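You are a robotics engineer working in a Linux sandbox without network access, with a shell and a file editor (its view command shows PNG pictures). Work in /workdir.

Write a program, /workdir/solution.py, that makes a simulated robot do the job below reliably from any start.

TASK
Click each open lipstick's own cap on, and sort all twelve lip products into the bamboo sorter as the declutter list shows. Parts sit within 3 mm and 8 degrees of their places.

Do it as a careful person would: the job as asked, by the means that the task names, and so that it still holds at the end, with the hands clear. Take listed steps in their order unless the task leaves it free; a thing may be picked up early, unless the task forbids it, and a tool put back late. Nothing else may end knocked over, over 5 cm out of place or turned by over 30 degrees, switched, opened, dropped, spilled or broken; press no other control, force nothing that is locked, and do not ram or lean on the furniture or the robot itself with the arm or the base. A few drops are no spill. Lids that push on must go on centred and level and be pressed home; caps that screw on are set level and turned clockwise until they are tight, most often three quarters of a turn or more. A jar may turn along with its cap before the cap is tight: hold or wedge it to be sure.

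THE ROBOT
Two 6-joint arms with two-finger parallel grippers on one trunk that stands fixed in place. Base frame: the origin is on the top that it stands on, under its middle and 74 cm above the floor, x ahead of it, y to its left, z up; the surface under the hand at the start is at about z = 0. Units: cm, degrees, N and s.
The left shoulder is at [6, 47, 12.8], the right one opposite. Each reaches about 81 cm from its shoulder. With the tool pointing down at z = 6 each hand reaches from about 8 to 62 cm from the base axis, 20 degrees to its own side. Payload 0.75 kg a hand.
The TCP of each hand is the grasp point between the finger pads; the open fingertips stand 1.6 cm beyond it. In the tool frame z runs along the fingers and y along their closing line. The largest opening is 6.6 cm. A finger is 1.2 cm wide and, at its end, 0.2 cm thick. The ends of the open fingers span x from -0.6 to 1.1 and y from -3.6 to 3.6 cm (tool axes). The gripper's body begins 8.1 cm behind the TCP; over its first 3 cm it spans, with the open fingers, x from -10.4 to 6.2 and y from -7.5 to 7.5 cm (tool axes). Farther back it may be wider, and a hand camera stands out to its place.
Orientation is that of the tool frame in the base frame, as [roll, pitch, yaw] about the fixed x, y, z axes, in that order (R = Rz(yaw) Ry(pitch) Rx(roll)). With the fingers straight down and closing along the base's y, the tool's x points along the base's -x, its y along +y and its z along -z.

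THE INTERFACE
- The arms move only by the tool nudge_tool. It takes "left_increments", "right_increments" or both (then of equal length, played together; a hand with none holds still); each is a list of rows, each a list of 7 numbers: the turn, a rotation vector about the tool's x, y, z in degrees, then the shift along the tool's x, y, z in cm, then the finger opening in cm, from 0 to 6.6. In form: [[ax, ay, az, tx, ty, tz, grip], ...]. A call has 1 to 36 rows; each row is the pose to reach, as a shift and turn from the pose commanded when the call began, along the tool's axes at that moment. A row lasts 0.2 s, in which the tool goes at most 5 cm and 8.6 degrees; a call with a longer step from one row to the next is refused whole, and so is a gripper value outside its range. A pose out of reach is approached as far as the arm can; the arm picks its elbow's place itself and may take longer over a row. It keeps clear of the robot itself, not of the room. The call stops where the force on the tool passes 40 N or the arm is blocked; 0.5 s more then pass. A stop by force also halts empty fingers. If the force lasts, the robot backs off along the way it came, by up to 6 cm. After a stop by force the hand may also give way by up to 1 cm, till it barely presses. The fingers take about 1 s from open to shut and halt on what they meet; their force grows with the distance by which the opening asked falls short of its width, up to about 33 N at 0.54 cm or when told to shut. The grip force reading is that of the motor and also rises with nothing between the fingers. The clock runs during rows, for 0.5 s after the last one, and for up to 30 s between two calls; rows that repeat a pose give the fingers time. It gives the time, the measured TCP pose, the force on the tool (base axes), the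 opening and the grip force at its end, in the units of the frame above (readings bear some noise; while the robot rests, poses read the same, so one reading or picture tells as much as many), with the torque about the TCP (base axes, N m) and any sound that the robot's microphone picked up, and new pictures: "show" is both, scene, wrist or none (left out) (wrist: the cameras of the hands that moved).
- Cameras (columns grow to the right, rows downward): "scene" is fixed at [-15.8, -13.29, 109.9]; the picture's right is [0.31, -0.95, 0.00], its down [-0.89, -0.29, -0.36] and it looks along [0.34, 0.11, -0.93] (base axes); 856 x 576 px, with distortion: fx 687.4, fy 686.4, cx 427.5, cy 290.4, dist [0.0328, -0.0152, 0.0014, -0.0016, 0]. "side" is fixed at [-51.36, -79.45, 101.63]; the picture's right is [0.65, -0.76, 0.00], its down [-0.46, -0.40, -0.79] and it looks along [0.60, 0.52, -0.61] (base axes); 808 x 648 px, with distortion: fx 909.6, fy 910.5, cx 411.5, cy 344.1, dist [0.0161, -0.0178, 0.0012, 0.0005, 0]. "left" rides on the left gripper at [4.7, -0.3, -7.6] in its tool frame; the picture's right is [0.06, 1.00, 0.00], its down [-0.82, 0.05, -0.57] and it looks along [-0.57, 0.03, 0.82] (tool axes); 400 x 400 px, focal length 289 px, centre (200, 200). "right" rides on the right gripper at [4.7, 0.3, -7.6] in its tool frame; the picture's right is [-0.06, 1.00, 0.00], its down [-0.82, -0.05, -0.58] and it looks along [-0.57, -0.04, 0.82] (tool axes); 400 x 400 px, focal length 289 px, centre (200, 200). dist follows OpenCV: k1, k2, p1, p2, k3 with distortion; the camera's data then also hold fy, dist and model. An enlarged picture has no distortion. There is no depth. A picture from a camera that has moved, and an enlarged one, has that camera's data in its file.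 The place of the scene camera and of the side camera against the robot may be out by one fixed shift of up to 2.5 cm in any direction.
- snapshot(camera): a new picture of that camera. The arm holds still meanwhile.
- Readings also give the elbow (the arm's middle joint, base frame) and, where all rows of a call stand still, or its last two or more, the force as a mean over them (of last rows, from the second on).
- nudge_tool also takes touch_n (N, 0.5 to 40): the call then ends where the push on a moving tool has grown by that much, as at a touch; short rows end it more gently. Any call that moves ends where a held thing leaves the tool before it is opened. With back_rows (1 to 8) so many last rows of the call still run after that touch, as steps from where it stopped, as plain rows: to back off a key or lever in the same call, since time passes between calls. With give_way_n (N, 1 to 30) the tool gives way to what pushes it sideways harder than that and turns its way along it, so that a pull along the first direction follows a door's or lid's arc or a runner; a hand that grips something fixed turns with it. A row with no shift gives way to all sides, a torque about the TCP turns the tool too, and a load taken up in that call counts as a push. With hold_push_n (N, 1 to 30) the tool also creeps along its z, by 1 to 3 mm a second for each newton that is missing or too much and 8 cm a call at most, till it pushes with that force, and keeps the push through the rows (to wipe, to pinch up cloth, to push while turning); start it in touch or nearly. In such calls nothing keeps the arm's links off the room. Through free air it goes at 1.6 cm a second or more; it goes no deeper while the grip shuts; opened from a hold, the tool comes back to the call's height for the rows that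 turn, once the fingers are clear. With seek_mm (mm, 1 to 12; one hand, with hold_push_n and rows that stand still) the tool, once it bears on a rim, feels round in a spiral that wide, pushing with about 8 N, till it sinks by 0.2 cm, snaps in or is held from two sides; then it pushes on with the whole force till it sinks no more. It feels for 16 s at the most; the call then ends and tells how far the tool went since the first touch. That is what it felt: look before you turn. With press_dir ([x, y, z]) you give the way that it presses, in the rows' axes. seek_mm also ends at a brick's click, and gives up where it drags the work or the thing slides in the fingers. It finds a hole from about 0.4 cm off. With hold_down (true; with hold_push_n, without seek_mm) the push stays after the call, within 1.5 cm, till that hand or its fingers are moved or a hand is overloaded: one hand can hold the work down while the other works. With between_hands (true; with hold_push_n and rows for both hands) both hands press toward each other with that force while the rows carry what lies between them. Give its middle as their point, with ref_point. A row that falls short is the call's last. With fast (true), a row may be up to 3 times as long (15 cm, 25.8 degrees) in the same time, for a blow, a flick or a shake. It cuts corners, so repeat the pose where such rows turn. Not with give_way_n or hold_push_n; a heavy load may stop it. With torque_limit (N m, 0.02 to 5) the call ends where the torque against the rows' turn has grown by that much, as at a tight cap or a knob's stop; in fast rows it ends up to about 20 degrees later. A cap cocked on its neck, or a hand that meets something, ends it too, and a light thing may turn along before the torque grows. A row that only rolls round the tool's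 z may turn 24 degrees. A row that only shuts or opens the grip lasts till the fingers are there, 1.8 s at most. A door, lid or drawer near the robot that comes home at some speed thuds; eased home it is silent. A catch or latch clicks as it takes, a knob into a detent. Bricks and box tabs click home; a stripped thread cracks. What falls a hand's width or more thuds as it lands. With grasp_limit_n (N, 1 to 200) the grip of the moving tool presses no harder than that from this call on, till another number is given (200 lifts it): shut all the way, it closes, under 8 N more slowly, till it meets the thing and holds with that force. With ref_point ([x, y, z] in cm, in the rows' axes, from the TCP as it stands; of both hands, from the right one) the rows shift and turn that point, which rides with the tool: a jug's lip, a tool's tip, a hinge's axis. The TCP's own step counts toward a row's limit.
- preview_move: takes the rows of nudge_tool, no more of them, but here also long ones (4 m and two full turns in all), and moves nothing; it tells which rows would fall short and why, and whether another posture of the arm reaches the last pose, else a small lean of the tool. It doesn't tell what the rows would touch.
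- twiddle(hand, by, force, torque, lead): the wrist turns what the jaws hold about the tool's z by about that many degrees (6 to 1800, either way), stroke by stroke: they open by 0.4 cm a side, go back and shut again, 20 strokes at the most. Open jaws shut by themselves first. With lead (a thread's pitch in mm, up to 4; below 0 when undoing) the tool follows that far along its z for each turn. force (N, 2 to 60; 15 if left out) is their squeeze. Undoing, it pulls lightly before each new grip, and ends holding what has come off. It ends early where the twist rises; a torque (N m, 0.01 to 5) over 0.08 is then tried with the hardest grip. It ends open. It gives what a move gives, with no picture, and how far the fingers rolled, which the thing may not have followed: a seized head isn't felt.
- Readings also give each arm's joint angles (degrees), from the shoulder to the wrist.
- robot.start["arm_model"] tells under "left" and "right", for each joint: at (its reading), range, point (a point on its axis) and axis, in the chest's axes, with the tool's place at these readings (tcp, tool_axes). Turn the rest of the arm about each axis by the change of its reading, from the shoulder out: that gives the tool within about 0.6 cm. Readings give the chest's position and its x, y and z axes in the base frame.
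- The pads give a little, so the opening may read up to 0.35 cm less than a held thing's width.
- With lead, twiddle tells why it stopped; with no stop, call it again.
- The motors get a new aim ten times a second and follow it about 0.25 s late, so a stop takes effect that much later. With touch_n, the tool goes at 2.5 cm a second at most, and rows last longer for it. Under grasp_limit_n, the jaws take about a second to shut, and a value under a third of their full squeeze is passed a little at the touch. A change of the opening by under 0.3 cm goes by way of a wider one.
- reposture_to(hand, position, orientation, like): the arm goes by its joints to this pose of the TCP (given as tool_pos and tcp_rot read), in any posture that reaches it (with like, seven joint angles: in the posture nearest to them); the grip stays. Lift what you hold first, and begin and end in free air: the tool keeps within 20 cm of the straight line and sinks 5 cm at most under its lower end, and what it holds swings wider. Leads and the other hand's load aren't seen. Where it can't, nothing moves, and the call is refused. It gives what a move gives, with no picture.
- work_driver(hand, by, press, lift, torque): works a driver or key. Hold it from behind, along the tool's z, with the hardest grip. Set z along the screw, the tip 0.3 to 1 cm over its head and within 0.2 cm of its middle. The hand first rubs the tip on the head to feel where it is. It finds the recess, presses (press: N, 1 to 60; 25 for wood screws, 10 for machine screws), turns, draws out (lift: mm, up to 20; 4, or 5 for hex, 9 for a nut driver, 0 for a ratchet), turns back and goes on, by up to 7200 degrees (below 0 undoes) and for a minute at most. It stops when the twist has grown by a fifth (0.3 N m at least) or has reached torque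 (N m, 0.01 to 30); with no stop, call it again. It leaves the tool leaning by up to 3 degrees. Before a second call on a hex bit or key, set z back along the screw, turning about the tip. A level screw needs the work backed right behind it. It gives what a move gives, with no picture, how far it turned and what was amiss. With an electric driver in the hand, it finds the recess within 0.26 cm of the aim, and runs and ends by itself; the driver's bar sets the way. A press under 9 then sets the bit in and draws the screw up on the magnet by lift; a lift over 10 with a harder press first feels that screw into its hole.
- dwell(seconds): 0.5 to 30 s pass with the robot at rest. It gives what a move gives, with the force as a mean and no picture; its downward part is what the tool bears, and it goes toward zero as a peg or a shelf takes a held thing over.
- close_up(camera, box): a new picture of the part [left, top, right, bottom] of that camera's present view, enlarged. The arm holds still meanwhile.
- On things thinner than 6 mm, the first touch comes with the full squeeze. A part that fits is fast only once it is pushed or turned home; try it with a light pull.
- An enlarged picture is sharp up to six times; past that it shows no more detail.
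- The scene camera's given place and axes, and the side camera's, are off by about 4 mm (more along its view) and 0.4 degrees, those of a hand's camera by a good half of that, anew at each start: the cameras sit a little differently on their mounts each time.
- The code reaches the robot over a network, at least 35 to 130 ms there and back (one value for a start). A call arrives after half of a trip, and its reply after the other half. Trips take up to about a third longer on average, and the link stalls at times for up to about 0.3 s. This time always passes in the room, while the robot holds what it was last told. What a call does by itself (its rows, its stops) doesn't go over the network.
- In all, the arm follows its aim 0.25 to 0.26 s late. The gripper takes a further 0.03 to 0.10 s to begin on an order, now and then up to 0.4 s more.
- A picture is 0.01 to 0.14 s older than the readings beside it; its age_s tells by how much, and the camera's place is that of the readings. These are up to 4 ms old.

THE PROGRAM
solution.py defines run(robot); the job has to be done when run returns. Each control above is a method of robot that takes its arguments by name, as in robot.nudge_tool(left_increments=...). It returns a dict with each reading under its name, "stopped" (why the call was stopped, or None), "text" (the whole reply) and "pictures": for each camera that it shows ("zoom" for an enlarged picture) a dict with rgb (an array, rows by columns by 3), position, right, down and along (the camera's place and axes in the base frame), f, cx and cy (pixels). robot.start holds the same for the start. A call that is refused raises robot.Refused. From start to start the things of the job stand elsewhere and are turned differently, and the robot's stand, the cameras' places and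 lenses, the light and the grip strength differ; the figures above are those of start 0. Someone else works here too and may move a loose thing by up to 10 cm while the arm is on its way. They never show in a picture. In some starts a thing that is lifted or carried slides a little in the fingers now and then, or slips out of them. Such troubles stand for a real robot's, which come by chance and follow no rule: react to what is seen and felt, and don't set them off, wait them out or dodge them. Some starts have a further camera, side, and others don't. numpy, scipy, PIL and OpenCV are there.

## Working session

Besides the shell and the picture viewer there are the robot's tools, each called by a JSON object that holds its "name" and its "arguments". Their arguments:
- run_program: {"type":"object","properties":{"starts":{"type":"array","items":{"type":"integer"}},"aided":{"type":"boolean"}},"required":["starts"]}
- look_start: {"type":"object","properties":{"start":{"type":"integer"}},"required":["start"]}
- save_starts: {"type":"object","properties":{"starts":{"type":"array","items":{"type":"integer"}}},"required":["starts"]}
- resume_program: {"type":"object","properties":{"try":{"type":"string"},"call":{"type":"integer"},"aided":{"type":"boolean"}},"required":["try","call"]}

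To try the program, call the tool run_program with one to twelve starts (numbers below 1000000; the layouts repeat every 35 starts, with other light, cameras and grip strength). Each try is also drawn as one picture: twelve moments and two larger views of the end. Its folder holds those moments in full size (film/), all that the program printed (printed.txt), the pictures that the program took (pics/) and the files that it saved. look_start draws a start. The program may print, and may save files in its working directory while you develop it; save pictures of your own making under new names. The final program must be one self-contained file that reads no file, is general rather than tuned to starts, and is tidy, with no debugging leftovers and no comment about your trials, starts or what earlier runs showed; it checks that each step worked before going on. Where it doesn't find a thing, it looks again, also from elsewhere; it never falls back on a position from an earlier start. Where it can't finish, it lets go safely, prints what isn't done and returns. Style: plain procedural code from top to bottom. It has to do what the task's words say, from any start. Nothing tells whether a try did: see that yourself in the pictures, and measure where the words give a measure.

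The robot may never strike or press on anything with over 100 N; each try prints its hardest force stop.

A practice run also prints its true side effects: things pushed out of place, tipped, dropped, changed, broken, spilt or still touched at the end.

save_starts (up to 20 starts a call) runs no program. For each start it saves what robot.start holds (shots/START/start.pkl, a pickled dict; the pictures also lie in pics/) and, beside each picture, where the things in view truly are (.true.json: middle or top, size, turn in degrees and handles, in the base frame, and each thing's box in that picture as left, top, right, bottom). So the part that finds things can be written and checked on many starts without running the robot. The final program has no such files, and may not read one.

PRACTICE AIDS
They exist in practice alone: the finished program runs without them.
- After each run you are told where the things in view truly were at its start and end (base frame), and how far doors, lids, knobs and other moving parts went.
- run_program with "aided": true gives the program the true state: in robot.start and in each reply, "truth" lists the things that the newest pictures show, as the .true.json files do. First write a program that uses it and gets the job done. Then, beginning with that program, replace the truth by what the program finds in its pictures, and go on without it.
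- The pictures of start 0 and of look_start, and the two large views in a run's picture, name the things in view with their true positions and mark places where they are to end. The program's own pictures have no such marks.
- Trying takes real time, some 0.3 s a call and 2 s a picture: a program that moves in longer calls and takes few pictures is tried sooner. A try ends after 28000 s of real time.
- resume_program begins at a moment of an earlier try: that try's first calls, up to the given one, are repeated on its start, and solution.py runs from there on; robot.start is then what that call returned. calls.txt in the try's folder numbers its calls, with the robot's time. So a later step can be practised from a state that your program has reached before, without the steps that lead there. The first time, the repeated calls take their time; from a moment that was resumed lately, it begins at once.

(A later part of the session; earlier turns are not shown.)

```bash
cd /workdir && sed -n 860,1300p solution.py
```

```text
    """A picture of an icon on the list from a hand's camera."""
    icon = carry(W['list'] @ SHEET, [ICONS[kind][0], COLUMNS[section], 0])
    poses = [tool_pose(icon + rz(heading * DEG) @ [-19, 0, 4], heading, 25) for heading in range(-40, 41, 10)]
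    cost, T, side = cheapest(*((*best_pose(side, poses, OPEN, (), 0), side) for side in SIDES))
    if cost == np.inf:
        raise Setback('no hand gets a view of the list')
    travel(side, T)
    view = hand_view(side)
    view['pose'], share, _, _ = find_hand_camera(view, placed(W['list'], list_outline(0.4)), 4)
    park(side)
    if share < 0.5:
        raise Setback('the list cannot be made out')
    return view


def read_list():
    """Makes the things from the list: each entry's icon gives the colour, its column the section."""
    W['paper'], icons = list_colours(scene_view(carry(W['list'] @ SHEET, SHEET_CORNERS), 16))
    things = []
    for section, kind in itertools.product(range(len(COLUMNS)), ICONS):
        if (section, kind) not in icons:
            paper, more = list_colours(list_by_hand(section, kind))
            icons = {entry: colour * W['paper'] / paper for entry, colour in more.items()} | icons
        name = f'the {SECTION_NAMES[section]} {PRODUCT_NAMES[kind]}'
        if (section, kind) not in icons:
            raise Setback(f'the list does not show {name}')
        thing = {'name': name, 'shape': kind, 'kind': kind, 'section': section, 'colour': icons[section, kind], 'pose': None,
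                 'last_place': None, 'refuted': [], 'tried': [], 'setbacks': 0, 'fumbles': 0, 'cleared': False}
        things.append(thing)
        if kind in ('slim', 'wide'):
            cap = dict(thing, name=name + "'s cap", shape=kind + ' cap', refuted=[], tried=[])
            thing.update(shape='open ' + kind, cap=cap)
            things.append(cap)
    W['things'] = things


def table_colour(view):
    """The bare table's colour in the picture, or None if too little of it shows."""
    height, width = view['hidden'].shape
    pixels = np.stack(np.meshgrid(np.linspace(3, width - 4, 50), np.linspace(3, height - 4, 50)), -1).reshape(-1, 2)
    low, high = at_height(view, pixels, 0), at_height(view, pixels, SORTER_TOP)
    bare = on_table(low) & (ground(low) + ground(high) == 0) & ~behind_list(view['pose'][:3, 3], low)
    colours = sample(view['rgb'], pixels[bare & in_sight(view, pixels) & (sight_line(view, pixels)[:, 2] < 0)])
    colours = colours[colours.max(1) > 60]
    return np.median(colours, 0) if len(colours) > 300 else None


def on_table(points):
    return (np.abs(carry(inv(W['table']), points)[..., :2] - TABLE[0]) < TABLE[1]).all(-1)


def room_to_robot(points):
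    """The distance along the table to the foot of the pole and to the arms' base plates."""
    return np.min([norm(points[:, :2], axis=1) - 6] + [norm(points[:, :2] - SHOULDER[side][:2], axis=1) - 10.5 for side in SIDES], 0)


def note_colour_cast(view):
    colour = table_colour(view)
    if colour is not None:
        W['table_colours'].setdefault(view['camera'], []).append(colour)


def tone(rgb):
    """Hue, as a complex number that is zero for the list's paper, and brightness."""
    rgb = np.asarray(rgb, np.float32) * (150 / W['paper']).astype(np.float32) + 10
    total = rgb.sum(-1)
    return rgb @ np.exp(2j * np.pi * np.arange(3) / 3).astype(np.complex64) / total, total


def colour_gap(hues, light, colour):
    """How far pixels are from a colour, which glare may make both brighter and paler."""
    hue, own_light = tone(colour)
    relative = hues * np.conj(hue) / abs(hue)
    palest = abs(hue) * np.clip(0.85 * own_light / light, 0.3, 1)
    darker = np.maximum(0.55 - light / own_light, 0)
    return np.sqrt(relative.imag ** 2 + 0.3 * (relative.real - np.clip(relative.real, palest, abs(hue))) ** 2 + 0.5 * darker ** 2)


def prepare_search(view):
    """Adds the layers in which things are searched for: tones, the gap to plain backgrounds, and edges."""
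    colours = W['table_colours']
    reference, usual = colours['scene'][0], np.median(colours.get(view['camera'], colours['scene']), 0)
    present = table_colour(view)
    gain = reference / usual * (1 if present is None else np.clip(usual.sum() / present.sum(), 0.6, 1.6))
    shrink = max(1.5 / view['scale'], 0.04)
    small = cv2.resize(view['rgb'], None, fx=shrink, fy=shrink, interpolation=cv2.INTER_AREA)
    backdrop = cv2.resize(cv2.medianBlur(small, 11), view['rgb'].shape[1::-1])
    hues, light = tone(cv2.GaussianBlur(view['rgb'], (0, 0), 1.0) * gain.astype(np.float32))
    backdrops = (0, tone(reference)[0]) + (() if view['camera'] in SIDES else (tone(backdrop * gain)[0],))
    plain = np.min([abs(hues - hue) for hue in backdrops], 0)
    view['tones'] = np.dstack([hues.real, hues.imag, light, plain]).astype(np.float32)
    view['field'] = edge_field(view, max(1, 0.09 * view['scale']))


def colour_match(view, thing, points):
    """From 0 to 1: how much better the thing's colour explains these points than the alternatives do."""
    real, imaginary, light, plain = np.moveaxis(sample(view['tones'], project(view, points)), -1, 0)
    gap, *others = (colour_gap(real + 1j * imaginary, light + 1, colour) for colour in rival_colours(thing))
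    lead = np.min([plain, *others], 0) - gap
    return np.exp(-(gap / 0.15) ** 2) * (0.5 + 0.5 * np.tanh(lead / 0.025))


def rival_colours(thing):
    """The thing's colour, then those of the other products of its kind."""
    return [thing['colour']] + [other['colour'] for other in W['things'] if other['kind'] == thing['kind']
                                and other['section'] != thing['section'] and 'cap' not in other['shape']]


def off_colour(view, thing, T):
    """Whether what is at T has another product's colour where it is most saturated; of an open lipstick, at the bullet."""
    if 'open' in thing['shape']:
        (base, _, _), (tip, width, _) = PROFILES[thing['shape']][-2:]
        points = carry(T, np.vstack([circle([0, 0, z], 0.8 * width, 10)[:, :3] for z in ((base + tip) / 2, tip)]))
    else:
        points = patches_of(thing['shape'], T, view['pose'][:3, 3])[0]
    pixels = project(view, points)
    hues = sample(view['tones'], pixels[in_sight(view, pixels)])[:, :2]
    if len(hues) < max(8, 0.3 * len(points)):
        return False
    hue = complex(*np.median(hues[np.argsort(-norm(hues, axis=1))[:len(hues) // 4 + 1]], 0))
    gap, *others = (abs(hue - tone(colour)[0]) for colour in rival_colours(thing))
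    return gap > min(others) + 0.05


def behind_list(eye, points):
    sheet = inv(W['list'] @ SHEET)
    eye, points = carry(sheet, eye), carry(sheet, points)
    crossing = eye + (points - eye) * eye[2] / (eye[2] - points[..., 2:] + 1e-9)
    return (points[..., 2] * eye[2] < 0) & (np.abs(crossing[..., :2] - [14.85, 0]) < [15.5, 21.2]).all(-1)


def likeness(view, thing, T, shifts=np.zeros((1, 3))):
    """From 0 to 1: how much the picture looks like the thing, by colour and edges, for each shift of its pose."""
    def mean_in_sight(values, points):
        seen = in_sight(view, project(view, points))
        return (values * seen).sum(1) / np.maximum(seen.sum(1), 0.35 * seen.shape[1] + 1)

    eye = view['pose'][:3, 3]
    edges = outline_of(thing['shape'], T, eye, 0.3)
    coloured, other = (mean_in_sight(colour_match(view, thing, points + shifts[:, None]), points + shifts[:, None])
                       for points in patches_of(thing['shape'], T, eye))
    points = edges[:, :3] + shifts[:, None]
    support = edge_support(view['field'], project(view, points), drawn(view, edges)[1])
    outlined = mean_in_sight(0.6 * np.tanh(support / 0.2) + 0.4 * np.minimum(support / 0.8, 1), points)
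    return np.sqrt(coloured) * (1 - 0.6 * other) * outlined


def snugness(view, thing, T):
    """How much more of the thing's colour there is just inside of its silhouette than just outside."""
    eye = view['pose'][:3, 3]
    edges = outline_of(thing['shape'], T, eye, 0.15)
    edges = edges[in_sight(view, project(view, edges[:, :3]))]
    rays = unit(edges[:, :3] - eye)
    sides = edges[:, :3] + np.array([0.07, -0.07])[:, None, None] * unit(np.cross(edges[:, 3:], rays))
    along = sides[:, :, None] + rays[:, None] * np.sinh(np.linspace(-4, 4, 31))[:, None] / 4
    hit = (distance(thing['shape'], carry(inv(T), along)).min(2) < 0).astype(float)
    inward = hit[0] - hit[1]
    return inward @ np.subtract(*colour_match(view, thing, sides)) / (np.abs(inward).sum() + 5)


def line_strength(view, shape, T, height):
    """How sharp a line runs round the thing at about that height."""
    angles = (azimuth(carry(inv(T), view['pose'][:3, 3])) + np.linspace(-50, 50, 21)) * DEG
    ring = radius(shape) * np.c_[np.cos(angles), np.sin(angles), 0 * angles]
    heights = height + np.arange(-0.15, 0.151, 0.01)
    shades = sample(view['log'], project(view, carry(T, ring + heights[:, None, None] * UP)))
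    return norm(np.median(shades[6:] + shades[:-6] - 2 * shades[3:-3], 1), axis=1).max()


def righted(view, shape, T):
    """T, or for a lying thing T turned end over end, if the line that marks its ends shows clearly at the other one."""
    if shape not in MARK or upright(T):
        return T
    length = PROFILES[shape][-1][0]
    right, wrong = (line_strength(view, shape, T, height) for height in (MARK[shape], length - MARK[shape]))
    return T @ pose(rx(np.pi), length * UP) if wrong > 2 * right + 0.03 else T


def stances(shape, lying):
    """The ways in which a thing can rest on the origin, with its coloured part over it."""
    if shape == 'gloss':
        return [] if lying else [flat(0, 0, yaw) for yaw in range(0, 360, 6)]
    if not lying or shape == 'pot':
        return [] if lying else [np.eye(4)]
    level = pose(ry(90 * DEG), [-1.8 if 'open' in shape else -HEIGHT[shape] / 2, 0, radius(shape)])
    return [flat(0, 0, yaw) @ level for yaw in range(0, 360 if 'open' in shape else 180, 9)]


def seats(shape):
    """The poses in which a thing can sit in the sorter's or the rack's hollows."""
    kind = shape.replace('open ', '').replace(' cap', '')
    return ([hollow(kind, section) for section in range(3)]
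            + [W['rack'] @ flat(u, v, 0, RACK_FLOOR) for (u, v), size in RACK_HOLES if size == kind])


def hollow(kind, section):
    u, v = HOLLOWS[kind]
    return W['sorter'] @ flat(u, v + SECTIONS[section], 90, HOLLOW_FLOOR[kind])


def plausibility(thing, T):
    """How likely a thing is to be there: seldom lying, on top of the sorter or the rack, or where it was not before."""
    doubt = 0.7 ** sum(norm(T[:3, 3] - place) < 1 for place in thing['refuted'])
    if sunk(T):
        return doubt * (0.6 if 'cap' in thing['shape'] else 1.0)
    return doubt * (1.0 if upright(T) else 0.9) * (0.6 if ground(T[:3, 3]) > TRAY_FLOOR else 1.0)


def sightings_of(view, thing, lying):
    """The likeliest poses of a thing in the picture, each as (likeness, pose)."""
    shape, eye, turns = thing['shape'], view['pose'][:3, 3], stances(thing['shape'], lying)
    probes = view['spots'] + UP * (2 * radius(shape) if lying else HEIGHT[shape] - 0.2)
    busy = sample(view['busy'], project(view, probes))[:, 0] * ~behind_list(eye, probes)
    spots, probes, busy = (array[busy > 0.03] for array in (view['spots'], probes, busy))
    strength = colour_match(view, thing, probes)
    spots, probes, busy, strength = (array[strength > 0.25] for array in (spots, probes, busy, strength))
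    if len(turns) == 1 and len(spots) and 'open' not in shape:
        rim = placed(pose(np.eye(3), 0.12 * UP), circle([0, 0, 0], radius(shape), 12))
        support = edge_support(view['field'], *drawn(view, rim + np.c_[probes, 0 * probes][:, None]))
        busy = np.tanh(support / 0.2).mean(1) / 5
    spots = spots[np.argsort(-strength * np.minimum(busy / 0.2, 1))[:2500 if len(turns) == 1 else 800]]
    cells = np.c_[spots[:, :2] // (0.15 * eye[2]), spots[:, 2]]
    found, firsts = [], np.sort(np.unique(cells, axis=0, return_index=True)[1])
    for cell in cells[firsts[:max(5, 60 // len(turns))]]:
        near = spots[(cells == cell).all(1)]
        for stance in turns:
            scores = likeness(view, thing, shifted(stance, near[0]), near - near[0])
            found += [(scores[i], shifted(stance, near[i])) for i in np.argsort(-scores)[:20]]
    distinct = []
    for _, T in sorted(found, key=lambda item: -item[0])[:600]:
        if len(distinct) < 5 and all(norm(T[:3, 3] - other[:3, 3]) > 1.5 for other in distinct):
            distinct.append(T)
    poses = [fit_thing(view, shape, T, 0.25)[0] for T in distinct]
    if not lying:
        poses = [T for T in poses if all(norm(T[:2, 3] - seat[:2, 3]) > 1.2 for seat in seats(shape))] + seats(shape)
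    return [(likeness(view, thing, T)[0] * plausibility(thing, T), T) for T in poses]


def spine(shape, T):
    """Points along a thing's length."""
    if shape == 'gloss':
        return carry(T, np.outer(np.linspace(-3.8, 3.8, 9), [1, 0, 0]) + UP * GLOSS[2])
    return carry(T, np.outer(np.linspace(0.5, HEIGHT[shape] - 0.5, 9), UP))


def claimed(view, thing, T):
    """Whether the thing, at T, would be in the place of another one or in its part of the picture."""
    points = spine(thing['shape'], T)
    for other in W['things']:
        if other is not thing and other['pose'] is not None:
            local, eye = carry(inv(other['pose']), points), carry(inv(other['pose']), view['pose'][:3, 3])
            gaps = distance(other['shape'], local[:, None] + unit(eye - local)[:, None] * np.arange(-9, 9.1, 0.5)[:, None])
            if gaps[:, 18].min() < 0.5 * radius(thing['shape']) or (gaps.min(1) < 0).mean() > 0.6:
                return True
    return False


def find_things(view, things):
    """Gives poses to those of the things that the picture shows, the clearest first."""
    prepare_search(view)
    view['busy'] = cv2.GaussianBlur(norm(view['field'], axis=2), (0, 0), 0.6 * view['scale'])
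    spots = np.stack(np.meshgrid(np.arange(-8, 76, 0.25), np.arange(-66, 66, 0.25), 0), -1).reshape(-1, 3)
    spots[:, 2] = ground(spots)
    view['spots'] = spots[on_table(spots) & (room_to_robot(spots) > 0) & in_sight(view, project(view, spots + 2 * UP))]
    for stage, least in (((False,), CLEAR), ((False, True), FAINT)):
        for thing in W['things']:
            if thing['pose'] is not None:
                paint(view['busy'], project(view, bounds(thing['shape'], thing['pose'], -0.1)), 0)
        assign(view, [(score, T, thing) for thing in things if thing['pose'] is None for lying in stage
                      if stances(thing['shape'], lying) for score, T in sightings_of(view, thing, lying)], least)


def assign(view, options, least):
    """Takes the likeliest options that do not clash. Faint ones and caps must hold up in an enlarged picture."""
    for score, T, thing in sorted(options, key=lambda option: -option[0]):
        if score <= least or thing['pose'] is not None or claimed(view, thing, T) or off_colour(view, thing, T):
            continue
        if score < CLEAR or 'cap' in thing['shape'] or not upright(T):
            closer = look_at(view['camera'], bounds(thing['shape'], T, 1.8))
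            resemblance, share, T = refit(closer, thing, T, 1.0)
            if resemblance < FAINT or share < 0.48 or rather_lipstick(closer, thing, T) or off_colour(closer, thing, T):
                continue
            T = righted(closer, thing['shape'], T)
        thing['pose'] = T


def refit(view, thing, T, span):
    """The thing's best pose within span of T, after its likeness there and the share of its outline on edges."""
    prepare_search(view)
    shape, centre, starts = thing['shape'], middle(thing['shape'], T), []
    steps = np.linspace(-span, span, 21 if span > 0.9 else 9)
    shifts = np.stack(np.meshgrid(steps, steps, 0), -1).reshape(-1, 3)
    for yaw in (0, -5, 5, 180, 175, 185) if shape == 'gloss' else (0,) if upright(T) else (0, -8, 8, -16, 16):
        turned = pose(rz(yaw * DEG), centre) @ pose(np.eye(3), -centre) @ T
        scores = likeness(view, thing, turned, shifts) * (1 - 0.1 * (norm(shifts, axis=1) / span) ** 2)
        starts.append((scores.max(), shifted(turned, shifts[scores.argmax()])))
    fits = [fit_thing(view, shape, start, 0.15) for start in [T] + [start for _, start in sorted(starts, key=lambda item: -item[0])[:3]]]
    return max(((likeness(view, thing, T)[0], share, T) for T, share, _ in fits), key=lambda fit: fit[0] + fit[1])


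def rather_lipstick(view, thing, T):
    """Whether what passes for a cap is the foot of an open lipstick."""
    return 'cap' in thing['shape'] and upright(T) and fit_thing(view, 'open ' + thing['kind'], T, 0.1)[1] > 0.62


def fit_shape(view, shape, T, frame, spread, reach):
    """Fits a pose to the picture's edges, by turns and shifts in a frame.

    Also gives the share of the outline that lies on them, and the number of its points in sight.
    """
    scale = pixels_per_cm(view, middle(shape, T))
    outline = placed(inv(frame), outline_of(shape, T, view['pose'][:3, 3], max(0.06, 3 / scale)))
    x, share, count, _ = fit_edges(view, lambda x: drawn(view, placed(frame @ twist(x), outline)), spread,
                                   np.geomspace(max(reach * scale, 3), max(2, 0.035 * scale), 5))
    return frame @ twist(x) @ inv(frame) @ T, share * min(1, count / (0.3 * len(outline))), count


def fit_thing(view, shape, T, reach):
    """Fits the pose of a thing that rests on something."""
    yaw = 0.01 if shape != 'gloss' and upright(T) else 4
    return fit_shape(view, shape, T, pose(np.eye(3), middle(shape, T)), [0.01, 0.01, yaw, reach, reach, 0.001], reach)


# ---------------------------------------------------------------------------
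# Planning: where the hands fit and what the arms reach
# ---------------------------------------------------------------------------

GRIP = np.array([0.35, 0.0, 1.0])  # the tool's point that is set on a thing's axis
GRIP_DEPTH = {'open slim': 5.0, 'open wide': 1.9, 'slim cap': 0.9, 'wide cap': 0.9,  # below the thing's top
              'slim': 1.8, 'wide': 1.5, 'pot': 0.45, 'gloss': 0.2}
FINGER = np.array([[1.6, -0.3, 0.95, 0, 0.3], [-1, -1.3, 1.45, 0.25, 1.35],  # z, then the limits in x and outward
                   [-4.5, -3, 2.8, 0.6, 2.8], [-7.2, -3, 2.8, 0.6, 2.8]])
TILTS = {0: 0, 12: 0.3, 22: 1.0, 30: 2.0, 37: 3.5, -12: 1.0, -24: 3.0}  # and what each costs
STANDING_UP_TILTS = {62: 0, 56: 0.5, 68: 0.5}
LYING_TILTS = {90: 0, -90: 0, 102: 0.5, -78: 0.5, 78: 1.0, -102: 1.0, 114: 2.0, -66: 2.0}
STOPOVER_COST = 4.5
SORTING_ORDER = ('gloss', 'pot', 'wide', 'slim')
PATIENCE = 6  # setbacks with one thing
TRAVEL_HEIGHT = 11.0
SLACK = 0.3  # a thing that has slid in the fingers may be let go so much higher
ARM_FOOT = (10.0, 7.6)  # radius and height
LONGEST_SPAN = 59.2  # from shoulder to wrist


def shell(low, high, step):
    """Points on the faces of a box."""
    axes = [np.linspace(a, b, 2 + int((b - a) / step)) for a, b in zip(low, high)]
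    grid = np.stack(np.meshgrid(*axes), -1).reshape(-1, 3)
    return grid[((grid == low) | (grid == high)).any(1)]


HAND_BODY = np.vstack([shell((-2.2, -7.8, -10), (2.2, 7.8, -7.2), 1.5), shell((3.3, -1.4, -9.3), (6.4, 1.4, -6.6), 1.5),
                       shell((-12.3, -2.5, -13.7), (-6, 2.5, -9), 2), shell((-4, -4, -23), (4, 4, -10), 3)])


def finger_section(z, opening):
    x0, x1, y0, y1 = (np.interp(-z, -FINGER[:, 0], FINGER[:, i]) for i in range(1, 5))
    return [(x, opening / 2 + y, z) for x in np.linspace(x0, x1, 4) for y in (y0, y1)]


@functools.cache
def hand_points(opening):
    """Points on the gripper, in the tool's frame."""
    finger = np.vstack([finger_section(z, opening) for z in np.arange(1.6, -7.2, -0.7)])
    return np.vstack([finger, finger * [1, -1, 1], HAND_BODY])


def loaded_hand(side):
    """Points on the gripper and on what it holds."""
    points, held = hand_points(round(W['width'][side], 1)), W['held'][side]
    return np.vstack([points, bounds(held['shape'], held['in_hand'])]) if held else points


def segment_distance(points, a, b):
    along = np.clip((points - a) @ (b - a) / ((b - a) @ (b - a)), 0, 1)
    return norm(points - a - along[:, None] * (b - a), axis=1)


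def room_to_furniture(side, T, points):
    """The least distance from the arm, and from these points on its hand at T, to walls, list, pole and robot."""
    elbow, wrist, _ = arm_points(side, inverse(side, T))
    where = np.vstack([carry(T, points), np.linspace(elbow, wrist, 6)])
    walls = (TABLE[0] + TABLE[1] - carry(inv(W['table']), where)[:, :2]).min(1)
    board = box_distance(carry(inv(W['list'] @ SHEET), where) - [14.85, 0, -0.3], [15.2, 21.3, 0.5])
    gaps = np.min([walls, board, segment_distance(where, np.zeros(3), np.array([-18, 0, 45])) - 5.5], 0)
    return min(gaps[:-6].min(), gaps[-6:].min() - 4.5, room_to_foot(side, T, points),
               segment_distance(where[:-6], SHOULDER[side], elbow).min() - 4)


def room_to_foot(side, T, points):
    """The least distance from these points on the hand at T to the arm's foot, as the robot reads it."""
    x, y, z = (carry(forward(side, joints_for(side, T)), points) - SHOULDER[side] * [1, 1, 0]).T
    return overshoot(np.hypot(x, y) - ARM_FOOT[0], z - ARM_FOOT[1]).min()


def permitted(side, T, opening, margin):
    """Asks the robot, which keeps clear of itself, whether the hand may come down to T and by the margin nearer to its foot."""
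    key = (side, opening, margin, *T.round(2).ravel())
    if key not in W['permitted']:
        if not W['held'][side] and not 0 <= W['opening'][side] - opening < 0.4:
            set_opening(side, opening)  # the preview goes by the present opening
        deeper = shifted(T, margin * unit(SHOULDER[side] * [1, 1, 0] - T[:3, 3]) - (margin + 0.1) * UP)
        path = joint_path(side, [shifted(T, TRAVEL_HEIGHT * UP), deeper])
        path[-1] += friction(path[-1]) * downward(side, path[-1]) - sag(path[-1])
        rows = [[*untwist(inv(W['aim'][side]) @ forward(side, q)).tolist(), opening] for q in path[::-1 - len(path) // 7][::-1]]
        short = call('preview_move', **{side + '_increments': rows}).get(side + ' hand would fall short', '')
        W['permitted'][key] = str(len(rows)) not in short.split('(')[0]
    return W['permitted'][key]


def room_to_things(points, spared=()):
    """The least distance from points to the things on the table."""
    least, points = 9.0, points[points[:, 2] < TRAVEL_HEIGHT + 1]
    for thing in W['things']:
        if thing['pose'] is not None and all(thing['name'] != other['name'] for other in spared):
            near = points[(np.abs(points - middle(thing['shape'], thing['pose'])) < 6.5).all(1)]
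            if len(near):
                least = min(least, distance(thing['shape'], carry(inv(thing['pose']), near)).min())
    return least


def room_to_ground(points):
    """The least distance from points to the table and the fixtures that lie on it."""
    gaps, points = [points[:, 2].min()], points[points[:, 2] < max(6, points[:, 2].min() + 1)]
    for name, top in (('sorter', SORTER_TOP), ('rack', RACK_TOP)):
        gaps.append(box_distance(carry(inv(W[name]), points), [*FOOTPRINT[name], top]).min())
    x, y, z = np.abs(carry(inv(W['tray']), points)).T
    rim = np.maximum(x - FOOTPRINT['tray'][0], y - FOOTPRINT['tray'][1])
    gaps += [overshoot(np.abs(rim + 0.3) - 0.45, z - TRAY_RIM).min(), overshoot(rim, z - TRAY_FLOOR).min()]
    gaps += [overshoot(norm(points[:, :2] - SHOULDER[side][:2], axis=1) - 11, z - 1).min() for side in SIDES]
    return min(gaps)


def strain(side, T):
    """How awkward a tool pose is for the arm; infinite if it is out of reach."""
    wrist = T[:3, 3] - HAND * T[:3, 2] - SHOULDER[side]
    span, reach = norm(wrist), norm(wrist[:2])
    if span > LONGEST_SPAN or reach < 12:
        return np.inf
    waist, shoulder, elbow, roll, pitch, spin = inverse(side, T) / DEG - W['calibration'][side][:6]
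    if not (abs(waist) < 120 and -95 < shoulder < 64 and 8 < elbow < 170 and abs(roll) < 105 and 20 < pitch < 121 and abs(spin) < 165):
```

```bash
cd /workdir && sed -n 1300,1750p solution.py
```

```text
    if not (abs(waist) < 120 and -95 < shoulder < 64 and 8 < elbow < 170 and abs(roll) < 105 and 20 < pitch < 121 and abs(spin) < 165):
        return np.inf
    return norm([max(0, span - 50) / 8, max(0, 20 - reach) / 8, roll / 70, spin / 140, T[2, 1] / 0.13]) ** 2


def within_reach(side, T):
    """T, drawn toward the shoulder if it is too far from it."""
    wrist = T[:3, 3] - HAND * T[:3, 2] - SHOULDER[side]
    excess = norm(wrist[:2]) - np.sqrt((LONGEST_SPAN - 0.3) ** 2 - wrist[2] ** 2)
    return shifted(T, -unit(wrist * [1, 1, 0]) * max(0, excess))


def raised(side, T):
    """T, lifted till the hand and its load clear all things; a gloss that is held off its middle gets room to droop."""
    held, height = W['held'][side], TRAVEL_HEIGHT
    if held and held['shape'] == 'gloss':
        height += 1.5 * abs(carry(inv(held['in_hand']), GRIP)[0])
    return within_reach(side, shifted(T, UP * max(0, height - carry(T, loaded_hand(side))[:, 2].min())))


def tucked(side, bearing, reach, height=23):
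    return tool_pose(SHOULDER[side] * [1, 1, 0] + rz(bearing * DEG) @ [reach, 0, height], bearing, 0)


def parked(side):
    """Where the arm hides next to nothing from the scene camera."""
    return tucked(side, 0 if side == 'left' else -15, 27, 33)


def drawn_back(T, height):
    """T, raised by that much, and moved back so that the hand's camera still sees what was between the fingers."""
    lean = max(0, -T[2, 0])
    return shifted(T, height * (UP - unit(T[:3, 2] * [1, 1, 0]) * lean))


def route_room(side, stations):
    """The least clearance on the way through these poses; zero if it leaves the arm's reach."""
    least, points = 9.0, loaded_hand(side)
    for q in joint_path(side, stations)[1::2]:
        T = true_pose(side, forward(side, q))
        least = min(least, room_to_furniture(side, T, points[::2]))
    return least


def travel(side, goal):
    """Goes up, over the things, and down to the goal."""
    now = tool(side)
    bearings = [azimuth(T[:3, 3] - HAND * T[:3, 2] - SHOULDER[side]) for T in (now, goal)]
    up, over = raised(side, now), raised(side, shifted(goal, 1.5 * UP))
    rise, fall = ([within_reach(side, T) for T in line] for line in (straight(now, up), straight(over, goal)))
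    inward = [shifted(T, rz(bearing * DEG) @ [-7, 0, 3]) for T, bearing in zip((up, over), bearings)]
    detours = ([], [tucked(side, np.mean(bearings), 36)], inward, [tucked(side, bearing, 34) for bearing in bearings],
               [inward[0], *(tucked(side, bearing, 32) for bearing in bearings), inward[1]])
    best, most = None, -np.inf
    for detour in detours:
        room = route_room(side, [up, *detour, over]) if all(strain(side, T) < np.inf for T in detour) else -np.inf
        if room > most + 0.3 or best is None:
            best, most = detour, room
        if most > 1.8:
            break
    swing(side, [*rise, up, *best, over, over, *fall])


def park(side):
    if norm(tool(side)[:3, 3] - parked(side)[:3, 3]) > 3:
        travel(side, parked(side))


def holds(thing, goal):
    """The ways to hold a thing on its way to the goal, each as its cost and the tool's pose in the thing's frame."""
    shape, standing, options = thing['shape'], upright(thing['pose']), []
    tilts = TILTS if standing else STANDING_UP_TILTS if upright(goal) else LYING_TILTS
    if shape == 'gloss':
        shifts = {(-0.8, 0): 0, (1, 0): 1.5, (-2, 0): 2.0, (-0.8, 0.25): 2.5}
        if not sunk(goal):  # held by an end it droops, which does no harm where it is just laid down
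            shifts |= {(-0.8, -0.4): -0.2, (-2, -0.4): 1.0, (2.2, -0.4): 2.0, (-3.3, -0.4): 3.0, (3.3, -0.4): 3.5,
                       (-3.3, 0): 6.0, (3.3, 0): 6.5}
    elif standing:
        shifts = {(0, 0): 0, (0.4, 0): 2.5}
    else:
        shifts = {(0, 0): 0} if upright(goal) else {(0, 0): 0.5, (0, -1.2): 0, (0, -2.4): 0.5}
    for tilt, (across, up) in itertools.product(tilts, shifts):
        point = np.array([across, 0, HEIGHT[shape] - GRIP_DEPTH[shape] + up])
        if standing:
            point[2] += 0.6 * (np.cos(tilt * DEG) + abs(np.sin(tilt * DEG)) - 1)  # the fingertips stay as low
        else:
            point[0] = np.sign(tilt) * min(0, radius(shape) - 1.0)
        end_on = tilt < 0 and standing and 'cap' in shape  # the camera can hardly tell how such a cap leans
        options.append((tilts[tilt] + shifts[across, up] + end_on * (7 if goal[2, 3] > TRAY_RIM else 1),
                        tool_pose(point, 0, tilt) @ pose(np.eye(3), -GRIP)))
    return sorted(options, key=lambda option: option[0])


def spun(shape, T, hold):
    """The tool poses with this hold on a thing at T; they differ by turns that leave the thing looking the same."""
    spins = (0, 180) if shape == 'gloss' or not upright(T) else range(0, 360, 12)
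    return [T @ flat(0, 0, spin) @ hold for spin in spins]


def grasps(shape, T, hold):
    """The tool poses for taking a thing at T. A gloss can be taken with the hand leaning aside; the fingers square it."""
    pivot = pose(np.eye(3), carry(hold, GRIP + [0, 0, 0.6]))
    return [grasp for lean in ((0, 18, -18, 27, -27) if shape == 'gloss' else (0,))
            for grasp in spun(shape, T, pivot @ pose(rx(lean * DEG), 0) @ inv(pivot) @ hold)]


def approach_opening(shape):
    return round(2 * radius(shape) + 1.2, 1)


def crowding(side, T, opening, spared, margin=0.2):
    """The cost of the hand's being at T and above it, from how near it comes to anything; infinite if it lacks the margin."""
    hand = hand_points(opening)
    points = carry(T, hand)
    if points[:, 2].min() < 0:
        return np.inf
    room = min(room_to_things(points, spared), room_to_ground(points[points[:, 2] > points[:, 2].min() + 0.7])) - 0.05
    if room < margin or room_to_ground(points) < margin - 0.2:
        return np.inf
    for higher in (T, within_reach(side, shifted(T, 8 * UP)), within_reach(side, drawn_back(T, 8))):
        room = min(room, room_to_furniture(side, higher, hand) - 0.5)
    if room < margin or room_to_foot(side, T, hand) < 2.5 and not permitted(side, T, opening, margin):
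        return np.inf
    return 4 * max(0, 1 - (room - margin) / 1.2) ** 2


def best_pose(side, poses, opening, spared, headroom, budget=np.inf):
    """The cheapest of these tool poses, as (cost, pose). The arm must reach the headroom above it too."""
    best = (np.inf, None)
    for cost, i in sorted((strain(side, T), i) for i, T in enumerate(poses)):
        if cost >= min(best[0], budget):
            break
        cost = max(cost, strain(side, shifted(poses[i], headroom * UP)))
        if cost < min(best[0], budget):
            best = cheapest(best, (cost + crowding(side, poses[i], opening, spared), poses[i]))
    return best


def cheapest(*options):
    return min(options, key=lambda option: option[0])


def best_release(side, thing, hold, goal, spared, budget=np.inf):
    """The best tool pose for letting go at the goal, as (cost, pose); for a thing in hand it is higher by the slack."""
    poses = [shifted(T, SLACK * UP * (thing['pose'] is None)) for T in spun(thing['shape'], goal, hold)]
    return best_pose(side, poses, approach_opening(thing['shape']) - 0.3, (thing, *spared), 5, budget)


def plan_move(thing, goal, spared=()):
    """The best way to take a thing to the goal with one arm, as (cost, side, hold, tool pose for taking it)."""
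    shape, best, side = thing['shape'], (np.inf, None, None, None), holder(thing)
    if thing['pose'] is None:
        return best_release(side, thing, inv(thing['in_hand']), goal, spared)[0], side, None, None
    for (cost, hold), side in itertools.product(holds(thing, goal), SIDES):
        cost += 1.5 * sum(side == tried[0] and np.allclose(hold, tried[1]) for tried in thing['tried'])
        if cost < best[0]:
            cost += best_release(side, thing, hold, goal, spared, best[0] - cost)[0]
        if cost < best[0]:
            more, start = best_pose(side, grasps(shape, thing['pose'], hold), approach_opening(shape), (thing,), 3, best[0] - cost)
            best = cheapest(best, (cost + more, side, hold, start))
    return best


def holder(thing):
    return next((side for side in SIDES if W['held'][side] and W['held'][side]['name'] == thing['name']), None)


def lying(thing):
    """Whether a thing lies, or is held as it was picked up lying."""
    return abs(thing['in_hand'][2, 2]) < 0.7 if thing['pose'] is None else not upright(thing['pose'])


def free_spots(thing, near, size):
    """Places on the bare table with room for a thing of that radius; roomy ones and those near the given point first."""
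    spots = np.stack(np.meshgrid(np.arange(8, 56, 1.5), np.arange(-44, 45, 1.5), 0), -1).reshape(-1, 3)
    gaps = [norm(spots, axis=1) - 7] + [norm(spots[:, :2] - SHOULDER[side][:2], axis=1) - 16 for side in SIDES]
    gaps += [box_distance(carry(inv(W[name]), spots), [*half, 9]) for name, half in FOOTPRINT.items()]
    gaps.append(box_distance(carry(inv(W['list']), spots) - [15, 0, 0], [20, 23, 9]))
    gaps += [distance(other['shape'], carry(inv(other['pose']), spots + UP)) - 1 for other in W['things']
             if other['name'] != thing['name'] and other['pose'] is not None]
    room = np.min(gaps, 0) - size
    costs, chosen = norm(spots[:, :2] - near, axis=1) + 5 * np.maximum(0, 3.5 - room), []
    for spot in spots[room > 1.2][np.argsort(costs[room > 1.2])]:
        if len(chosen) < 8 and all(norm(spot - other) > 5 for other in chosen):
            chosen.append(spot)
    return chosen


def standing_places(thing):
    """Where a thing can be stood for a while, within the reach of both arms if possible."""
    near = np.array([W['sorter'][0, 3] - 13, 0])
    if thing['shape'] == 'gloss':
        return [flat(x, y, yaw) for x, y, _ in free_spots(thing, near, GLOSS[0] - 0.5)[:4] for yaw in (90, 30, -30)]
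    places = [flat(x, y, 0) for x, y, _ in free_spots(thing, near, radius(thing['shape']))]
    if thing['shape'] in ('slim', 'open slim') and not lying(thing):
        return [T for T in seats('slim')[1:] if room_to_things(carry(T, [2 * UP])) > 0.3][:4] + places
    return places


def lying_places(thing):
    """Where a thing can be laid so that it points away from a shoulder, for that arm to stand it up."""
    half = HEIGHT[thing['shape']] / 2
    level = pose(ry(90 * DEG), [-half, 0, radius(thing['shape'])])
    return [flat(x, y, azimuth(np.array([x, y]) - SHOULDER[side][:2]) + turn) @ level
            for turn in (0, 35, -35) for x, y, _ in free_spots(thing, np.array([W['sorter'][0, 3] - 13, 0]), half - 0.5)[:5]
            for side in SIDES if 30 < norm([x, y] - SHOULDER[side][:2]) < 50]


def best_stopover(thing, places, onward, budget=np.inf):
    """The best place to put a thing down, as (cost, place). onward tells the further cost for the thing once there."""
    best = (budget, None)
    for rank, place in enumerate(places):
        cost = STOPOVER_COST + 0.15 * rank + (2 if 'slim' in thing['shape'] and not sunk(place) else 0)
        if cost < best[0]:
            cost += plan_move(thing, place)[0]
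        if cost < best[0]:
            cost += onward(dict(thing, pose=place))
        best = cheapest(best, (cost, place))
    return best if best[1] is not None else (np.inf, None)


def plan_aside(thing):
    return best_stopover(thing, standing_places(thing), lambda _: 0)


def plan_standing_up(thing):
    """Where to put a lying thing next, as (cost, place): on its foot if an arm can do so, or else turned round."""
    best = plan_aside(thing)
    return cheapest(best, best_stopover(thing, lying_places(thing), lambda turned: plan_aside(turned)[0], best[0] - STOPOVER_COST))


def plan_route(thing, goal, spared=()):
    """Where to put a thing next on its way to the goal, as (cost, place). The place is the goal if it can go right there."""
    best = (plan_move(thing, goal, spared)[0] + (3 * thing['fumbles'] if holder(thing) else 0), goal)
    return cheapest(best, best_stopover(thing, standing_places(thing), lambda moved: plan_move(moved, goal, spared)[0], best[0]))


def known(thing):
    return thing['pose'] is not None or holder(thing) is not None


def lipstick_of(cap):
    return next(thing for thing in W['things'] if thing.get('cap') is cap)


def cap_seat(lipstick):
    """Where the cap is when it is on."""
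    return lipstick['pose'] @ flat(0, 0, 0, CAP_SEAT[lipstick['shape']])


def is_sorted(thing):
    goal = hollow(thing['kind'], thing['section'])
    return (thing['shape'] == thing['kind'] and thing['pose'] is not None and sunk(thing['pose'])
            and norm(thing['pose'][:3, 3] - goal[:3, 3]) < 0.6)


def plan_step(thing):
    """What to do with a thing next, as (cost, place, the lipstick that it is to go on there)."""
    if lying(thing):
        return *plan_standing_up(thing), None
    if thing['shape'] == thing['kind']:
        return *plan_route(thing, hollow(thing['kind'], thing['section'])), None
    lipstick = lipstick_of(thing) if 'cap' in thing['shape'] else None
    if lipstick is None or lipstick['pose'] is None or lying(lipstick):
        return np.inf, None, None
    seat = cap_seat(lipstick)
    cost, place = plan_route(thing, seat, (lipstick,))
    return cost, place, lipstick if place is seat else None


def choose_among(things):
    """The first easy step for one of these things, or else the easiest, as (cost, place, lipstick, thing)."""
    best = (np.inf, None, None, None)
    for thing in things:
        cost, place, lipstick = plan_step(thing)
        best = cheapest(best, (cost + 2 * thing['setbacks'], place, lipstick, thing))
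        if best[0] < 7:
            break
    return best


def choose_clearing(stuck):
    """A step that moves something away from a thing that no hand gets at."""
    def gap(other):
        return min(norm(other['pose'][:2, 3] - thing['pose'][:2, 3]) for thing in stuck)

    loose = [other for other in W['things'] if other['pose'] is not None and not (other['cleared'] or is_sorted(other))]
    for other in sorted(loose, key=gap) if stuck else ():
        cost, place = plan_aside(other) if gap(other) < 13 and not lying(other) else (np.inf, None)
        if cost < np.inf:
            other['cleared'] = True
            return cost, place, None, other
    return np.inf, None, None, None


def choose_step():
    """The next step, as (place, lipstick, thing): first what is in hand, then all caps, then the sorting."""
    for thing in filter(None, W['held'].values()):
        cost, place, lipstick = plan_step(thing)
        return (place, lipstick, thing) if cost < np.inf and thing['setbacks'] < PATIENCE else (plan_aside(thing)[1], None, thing)
    pending = [thing for thing in W['things'] if known(thing) and not is_sorted(thing) and thing['setbacks'] < PATIENCE]
    uncapped = [thing for thing in pending if thing['shape'] != thing['kind']]
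    products = [thing for kind in SORTING_ORDER for thing in pending if thing['shape'] == kind]
    for things in (uncapped, products):
        best = choose_among(things)
        if best[0] == np.inf:
            best = choose_clearing(things)
        if best[0] < np.inf:
            return best[1:]
    return None, None, None


# ---------------------------------------------------------------------------
# Taking, setting down and capping
# ---------------------------------------------------------------------------

GRIP_FORCE = 22
PEEK = ((-24, -12, 0, 12, 22, 37), (3.8, 2.2, 0, 0, -0.5, -2.2))  # by the hand's tilt: how far ahead a cap leaves its lipstick in view
VARIATIONS = ((0, 0), (0, 0), (0.2, 0), (-0.2, 0), (0, 0.18), (0, -0.18), (0.35, 0), (-0.35, 0))


def look_at(camera, points=None):
    """A picture, round these points if there are any. The list is masked if it is in the way, and so is a hand's load."""
    view = hand_view(camera, points) if camera in SIDES else scene_view(points)
    held = W['held'].get(camera)
    if held:
        hide(view, casing(held['shape'], view['tool'] @ held['in_hand'], 0.08))
    if camera not in SIDES and behind_list(view['pose'][:3, 3], np.mean(points, 0)):
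        hide(view, carry(W['list'] @ SHEET, SHEET_CORNERS))
    return view


def casing(shape, T, margin):
    """Points round a thing whose hull just covers it."""
    if shape == 'gloss':
        return bounds(shape, T, margin)
    return carry(T, np.vstack([circle([0, 0, z], radius(shape) + margin, 16)[:, :3] for z in (-margin, HEIGHT[shape] + margin)]))


def locate(side, thing, span):
    """Finds a thing anew with the hand's camera, within span of where it should be.

    Its colour or a clear outline must prove it; with a narrow span, just after it was seen or held, a fainter one will do.
    """
    view = look_at(side, bounds(thing['shape'], thing['pose'], span + 0.8))
    score, share, T = refit(view, thing, thing['pose'], span)
    mistaken = span > 1 and rather_lipstick(view, thing, T)
    if mistaken:
        lipstick_of(thing)['pose'] = T
    proven = score > CLEAR and share > 0.3 or score > FAINT and share > 0.4 or share > (0.52 if span < 1 else 0.7)
    if mistaken or not proven or span > 1 and off_colour(view, thing, T):
        forget(thing)
        raise Setback(f"{thing['name']} is not where it was")
    thing['pose'] = righted(view, thing['shape'], T)
    if thing['pose'] is not T:
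        raise Setback(f"{thing['name']} lies the other way round")


def forget(thing):
    thing['refuted'].append(thing['pose'][:3, 3])
    lose(thing)


def lose(thing):
    thing.update(last_place=thing['pose'][:3, 3], pose=None)


def fit_held(view, thing, widely):
    """The held thing's pose in the picture, near where it was or anywhere between the fingers, and the share on edges."""
    frame = view['tool'] @ pose(np.eye(3), GRIP)
    before = inv(frame) @ view['tool'] @ thing['in_hand']
    starts = [frame @ twist([0, angle, 0, shift, 0, 0]) @ before
              for angle, shift in ((0, 0), (-2.5, 0), (2.5, 0), (0, -0.15), (0, 0.15), (-2, -0.13), (2, 0.13))]
    if widely:
        steps, found = np.arange(-1.8, 1.9, 0.15), []
        shifts = np.stack(np.meshgrid(steps, 0, steps), -1).reshape(-1, 3) @ frame[:3, :3].T
        for angle in (0, -7, 7, -14, 14, -22, 22, -32, 32, -45, 45):
            swung = frame @ twist([0, angle, 0, 0, 0, 0]) @ before
            scores = likeness(view, thing, swung, shifts)
            found.append((scores.max() + (angle == 0), shifted(swung, shifts[scores.argmax()])))
        starts[1:] = [start for _, start in sorted(found, key=lambda item: -item[0])[:6]]
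    fits = [fit_shape(view, thing['shape'], start, frame, [0.7, 3, 0.7, 0.2, 0.06, 0.2], 0.15) for start in starts]

    def merit(fit):
        T, share, count = fit
        change = untwist(inv(frame) @ T @ inv(before))
        explained = (share - 0.3) * min(1.2, count / (fits[0][2] + 1))
        return (likeness(view, thing, T)[0] + snugness(view, thing, T) + 1.5 * explained
                - 0.005 * norm(change[:3]) - 0.02 * min(norm(change[:3]), 3) - 0.1 * norm(change[3:]))

    return max(fits, key=merit)[:2]


def sight_held(side):
    """Finds how the thing sits in the fingers, and returns the picture. It may have slid or swung in them."""
    thing = W['held'][side]
    if not gripping(side):
        raise Setback(f"{thing['name']} is not in the fingers")
    for margin, enough in ((0.7, 0.64), (2.5, 1.1), (0.7, 0.4)):
        view = hand_view(side, bounds(thing['shape'], tool(side) @ thing['in_hand'], margin))
        prepare_search(view)
        T, share = fit_held(view, thing, margin > 1)
        if share > enough or margin > 1:
            thing['in_hand'] = inv(view['tool']) @ T
        if share > enough:
            return view
    raise Setback(f"{thing['name']} cannot be made out in the fingers")


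def nearest_pose(side, poses):
    return max(poses, key=lambda T: np.trace(T[:3, :3].T @ tool(side)[:3, :3]))


def take(side, thing, hold, start):
    """Picks a thing up with the planned hold, and lifts it clear."""
    shape, opening = thing['shape'], approach_opening(thing['shape'])
    W['opening'][side] = opening
    travel(side, within_reach(side, drawn_back(start, TRAVEL_HEIGHT + 1 - start[2, 3])))
    above = GRIP_DEPTH[shape] + 1.5 if upright(thing['pose']) else 2.6
    locate(side, thing, 1.4)
    goal = nearest_pose(side, grasps(shape, thing['pose'], hold))
    if crowding(side, goal, opening, (thing,), 0.0) == np.inf:
        raise Setback(f"the hand does not fit round {thing['name']} as planned")
    swing(side, [within_reach(side, T) for T in straight(tool(side), shifted(goal, (above + 0.5) * UP))])
    locate(side, thing, 0.5)
    target = carry(nearest_pose(side, grasps(shape, thing['pose'], hold)), GRIP)
    if not close_in(side, GRIP, target + above * UP, 0.12):
        raise Setback(f"the {side} hand does not get to {thing['name']}")
    for _ in range(2):
        if offset_from(side, GRIP, target)[2] < -0.15:
            sink(side, GRIP, target, -offset_from(side, GRIP, target)[2])
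    if norm(offset_from(side, GRIP, target)) > 0.45:
        raise Setback(f"the {side} hand does not get down to {thing['name']}")
    set_opening(side, 0, grasp_limit_n=GRIP_FORCE)
    in_hand = inv(tool(side)) @ thing['pose']
    if not -0.45 < W['width'][side] - gripped_width(shape, in_hand) < 0.3:
        set_opening(side, opening)
        raise Setback(f"the fingers did not close on {thing['name']}")
    if shape == 'gloss':  # the fingers square it
        in_hand = in_hand @ pose(np.eye(3), GLOSS * UP) @ pose(rx(np.arctan(in_hand[1, 2] / in_hand[1, 1])), 0) @ pose(np.eye(3), -GLOSS * UP)
    in_hand[1, 3] -= carry(in_hand, carry(inv(in_hand), GRIP) * [shape == 'gloss', 0, 1])[1]  # the fingers centre it
    thing.update(in_hand=in_hand, pose=None, refuted=[], fumbles=0, misses=0)
    W['held'][side] = thing
    lift(side, 3.0)
    view = sight_held(side)
    T = view['tool'] @ thing['in_hand']
    turned = righted(view, shape, T)
    if turned is not T:
        thing['in_hand'] = inv(view['tool']) @ turned
        raise Setback(f"{thing['name']} is held by its other end")
```

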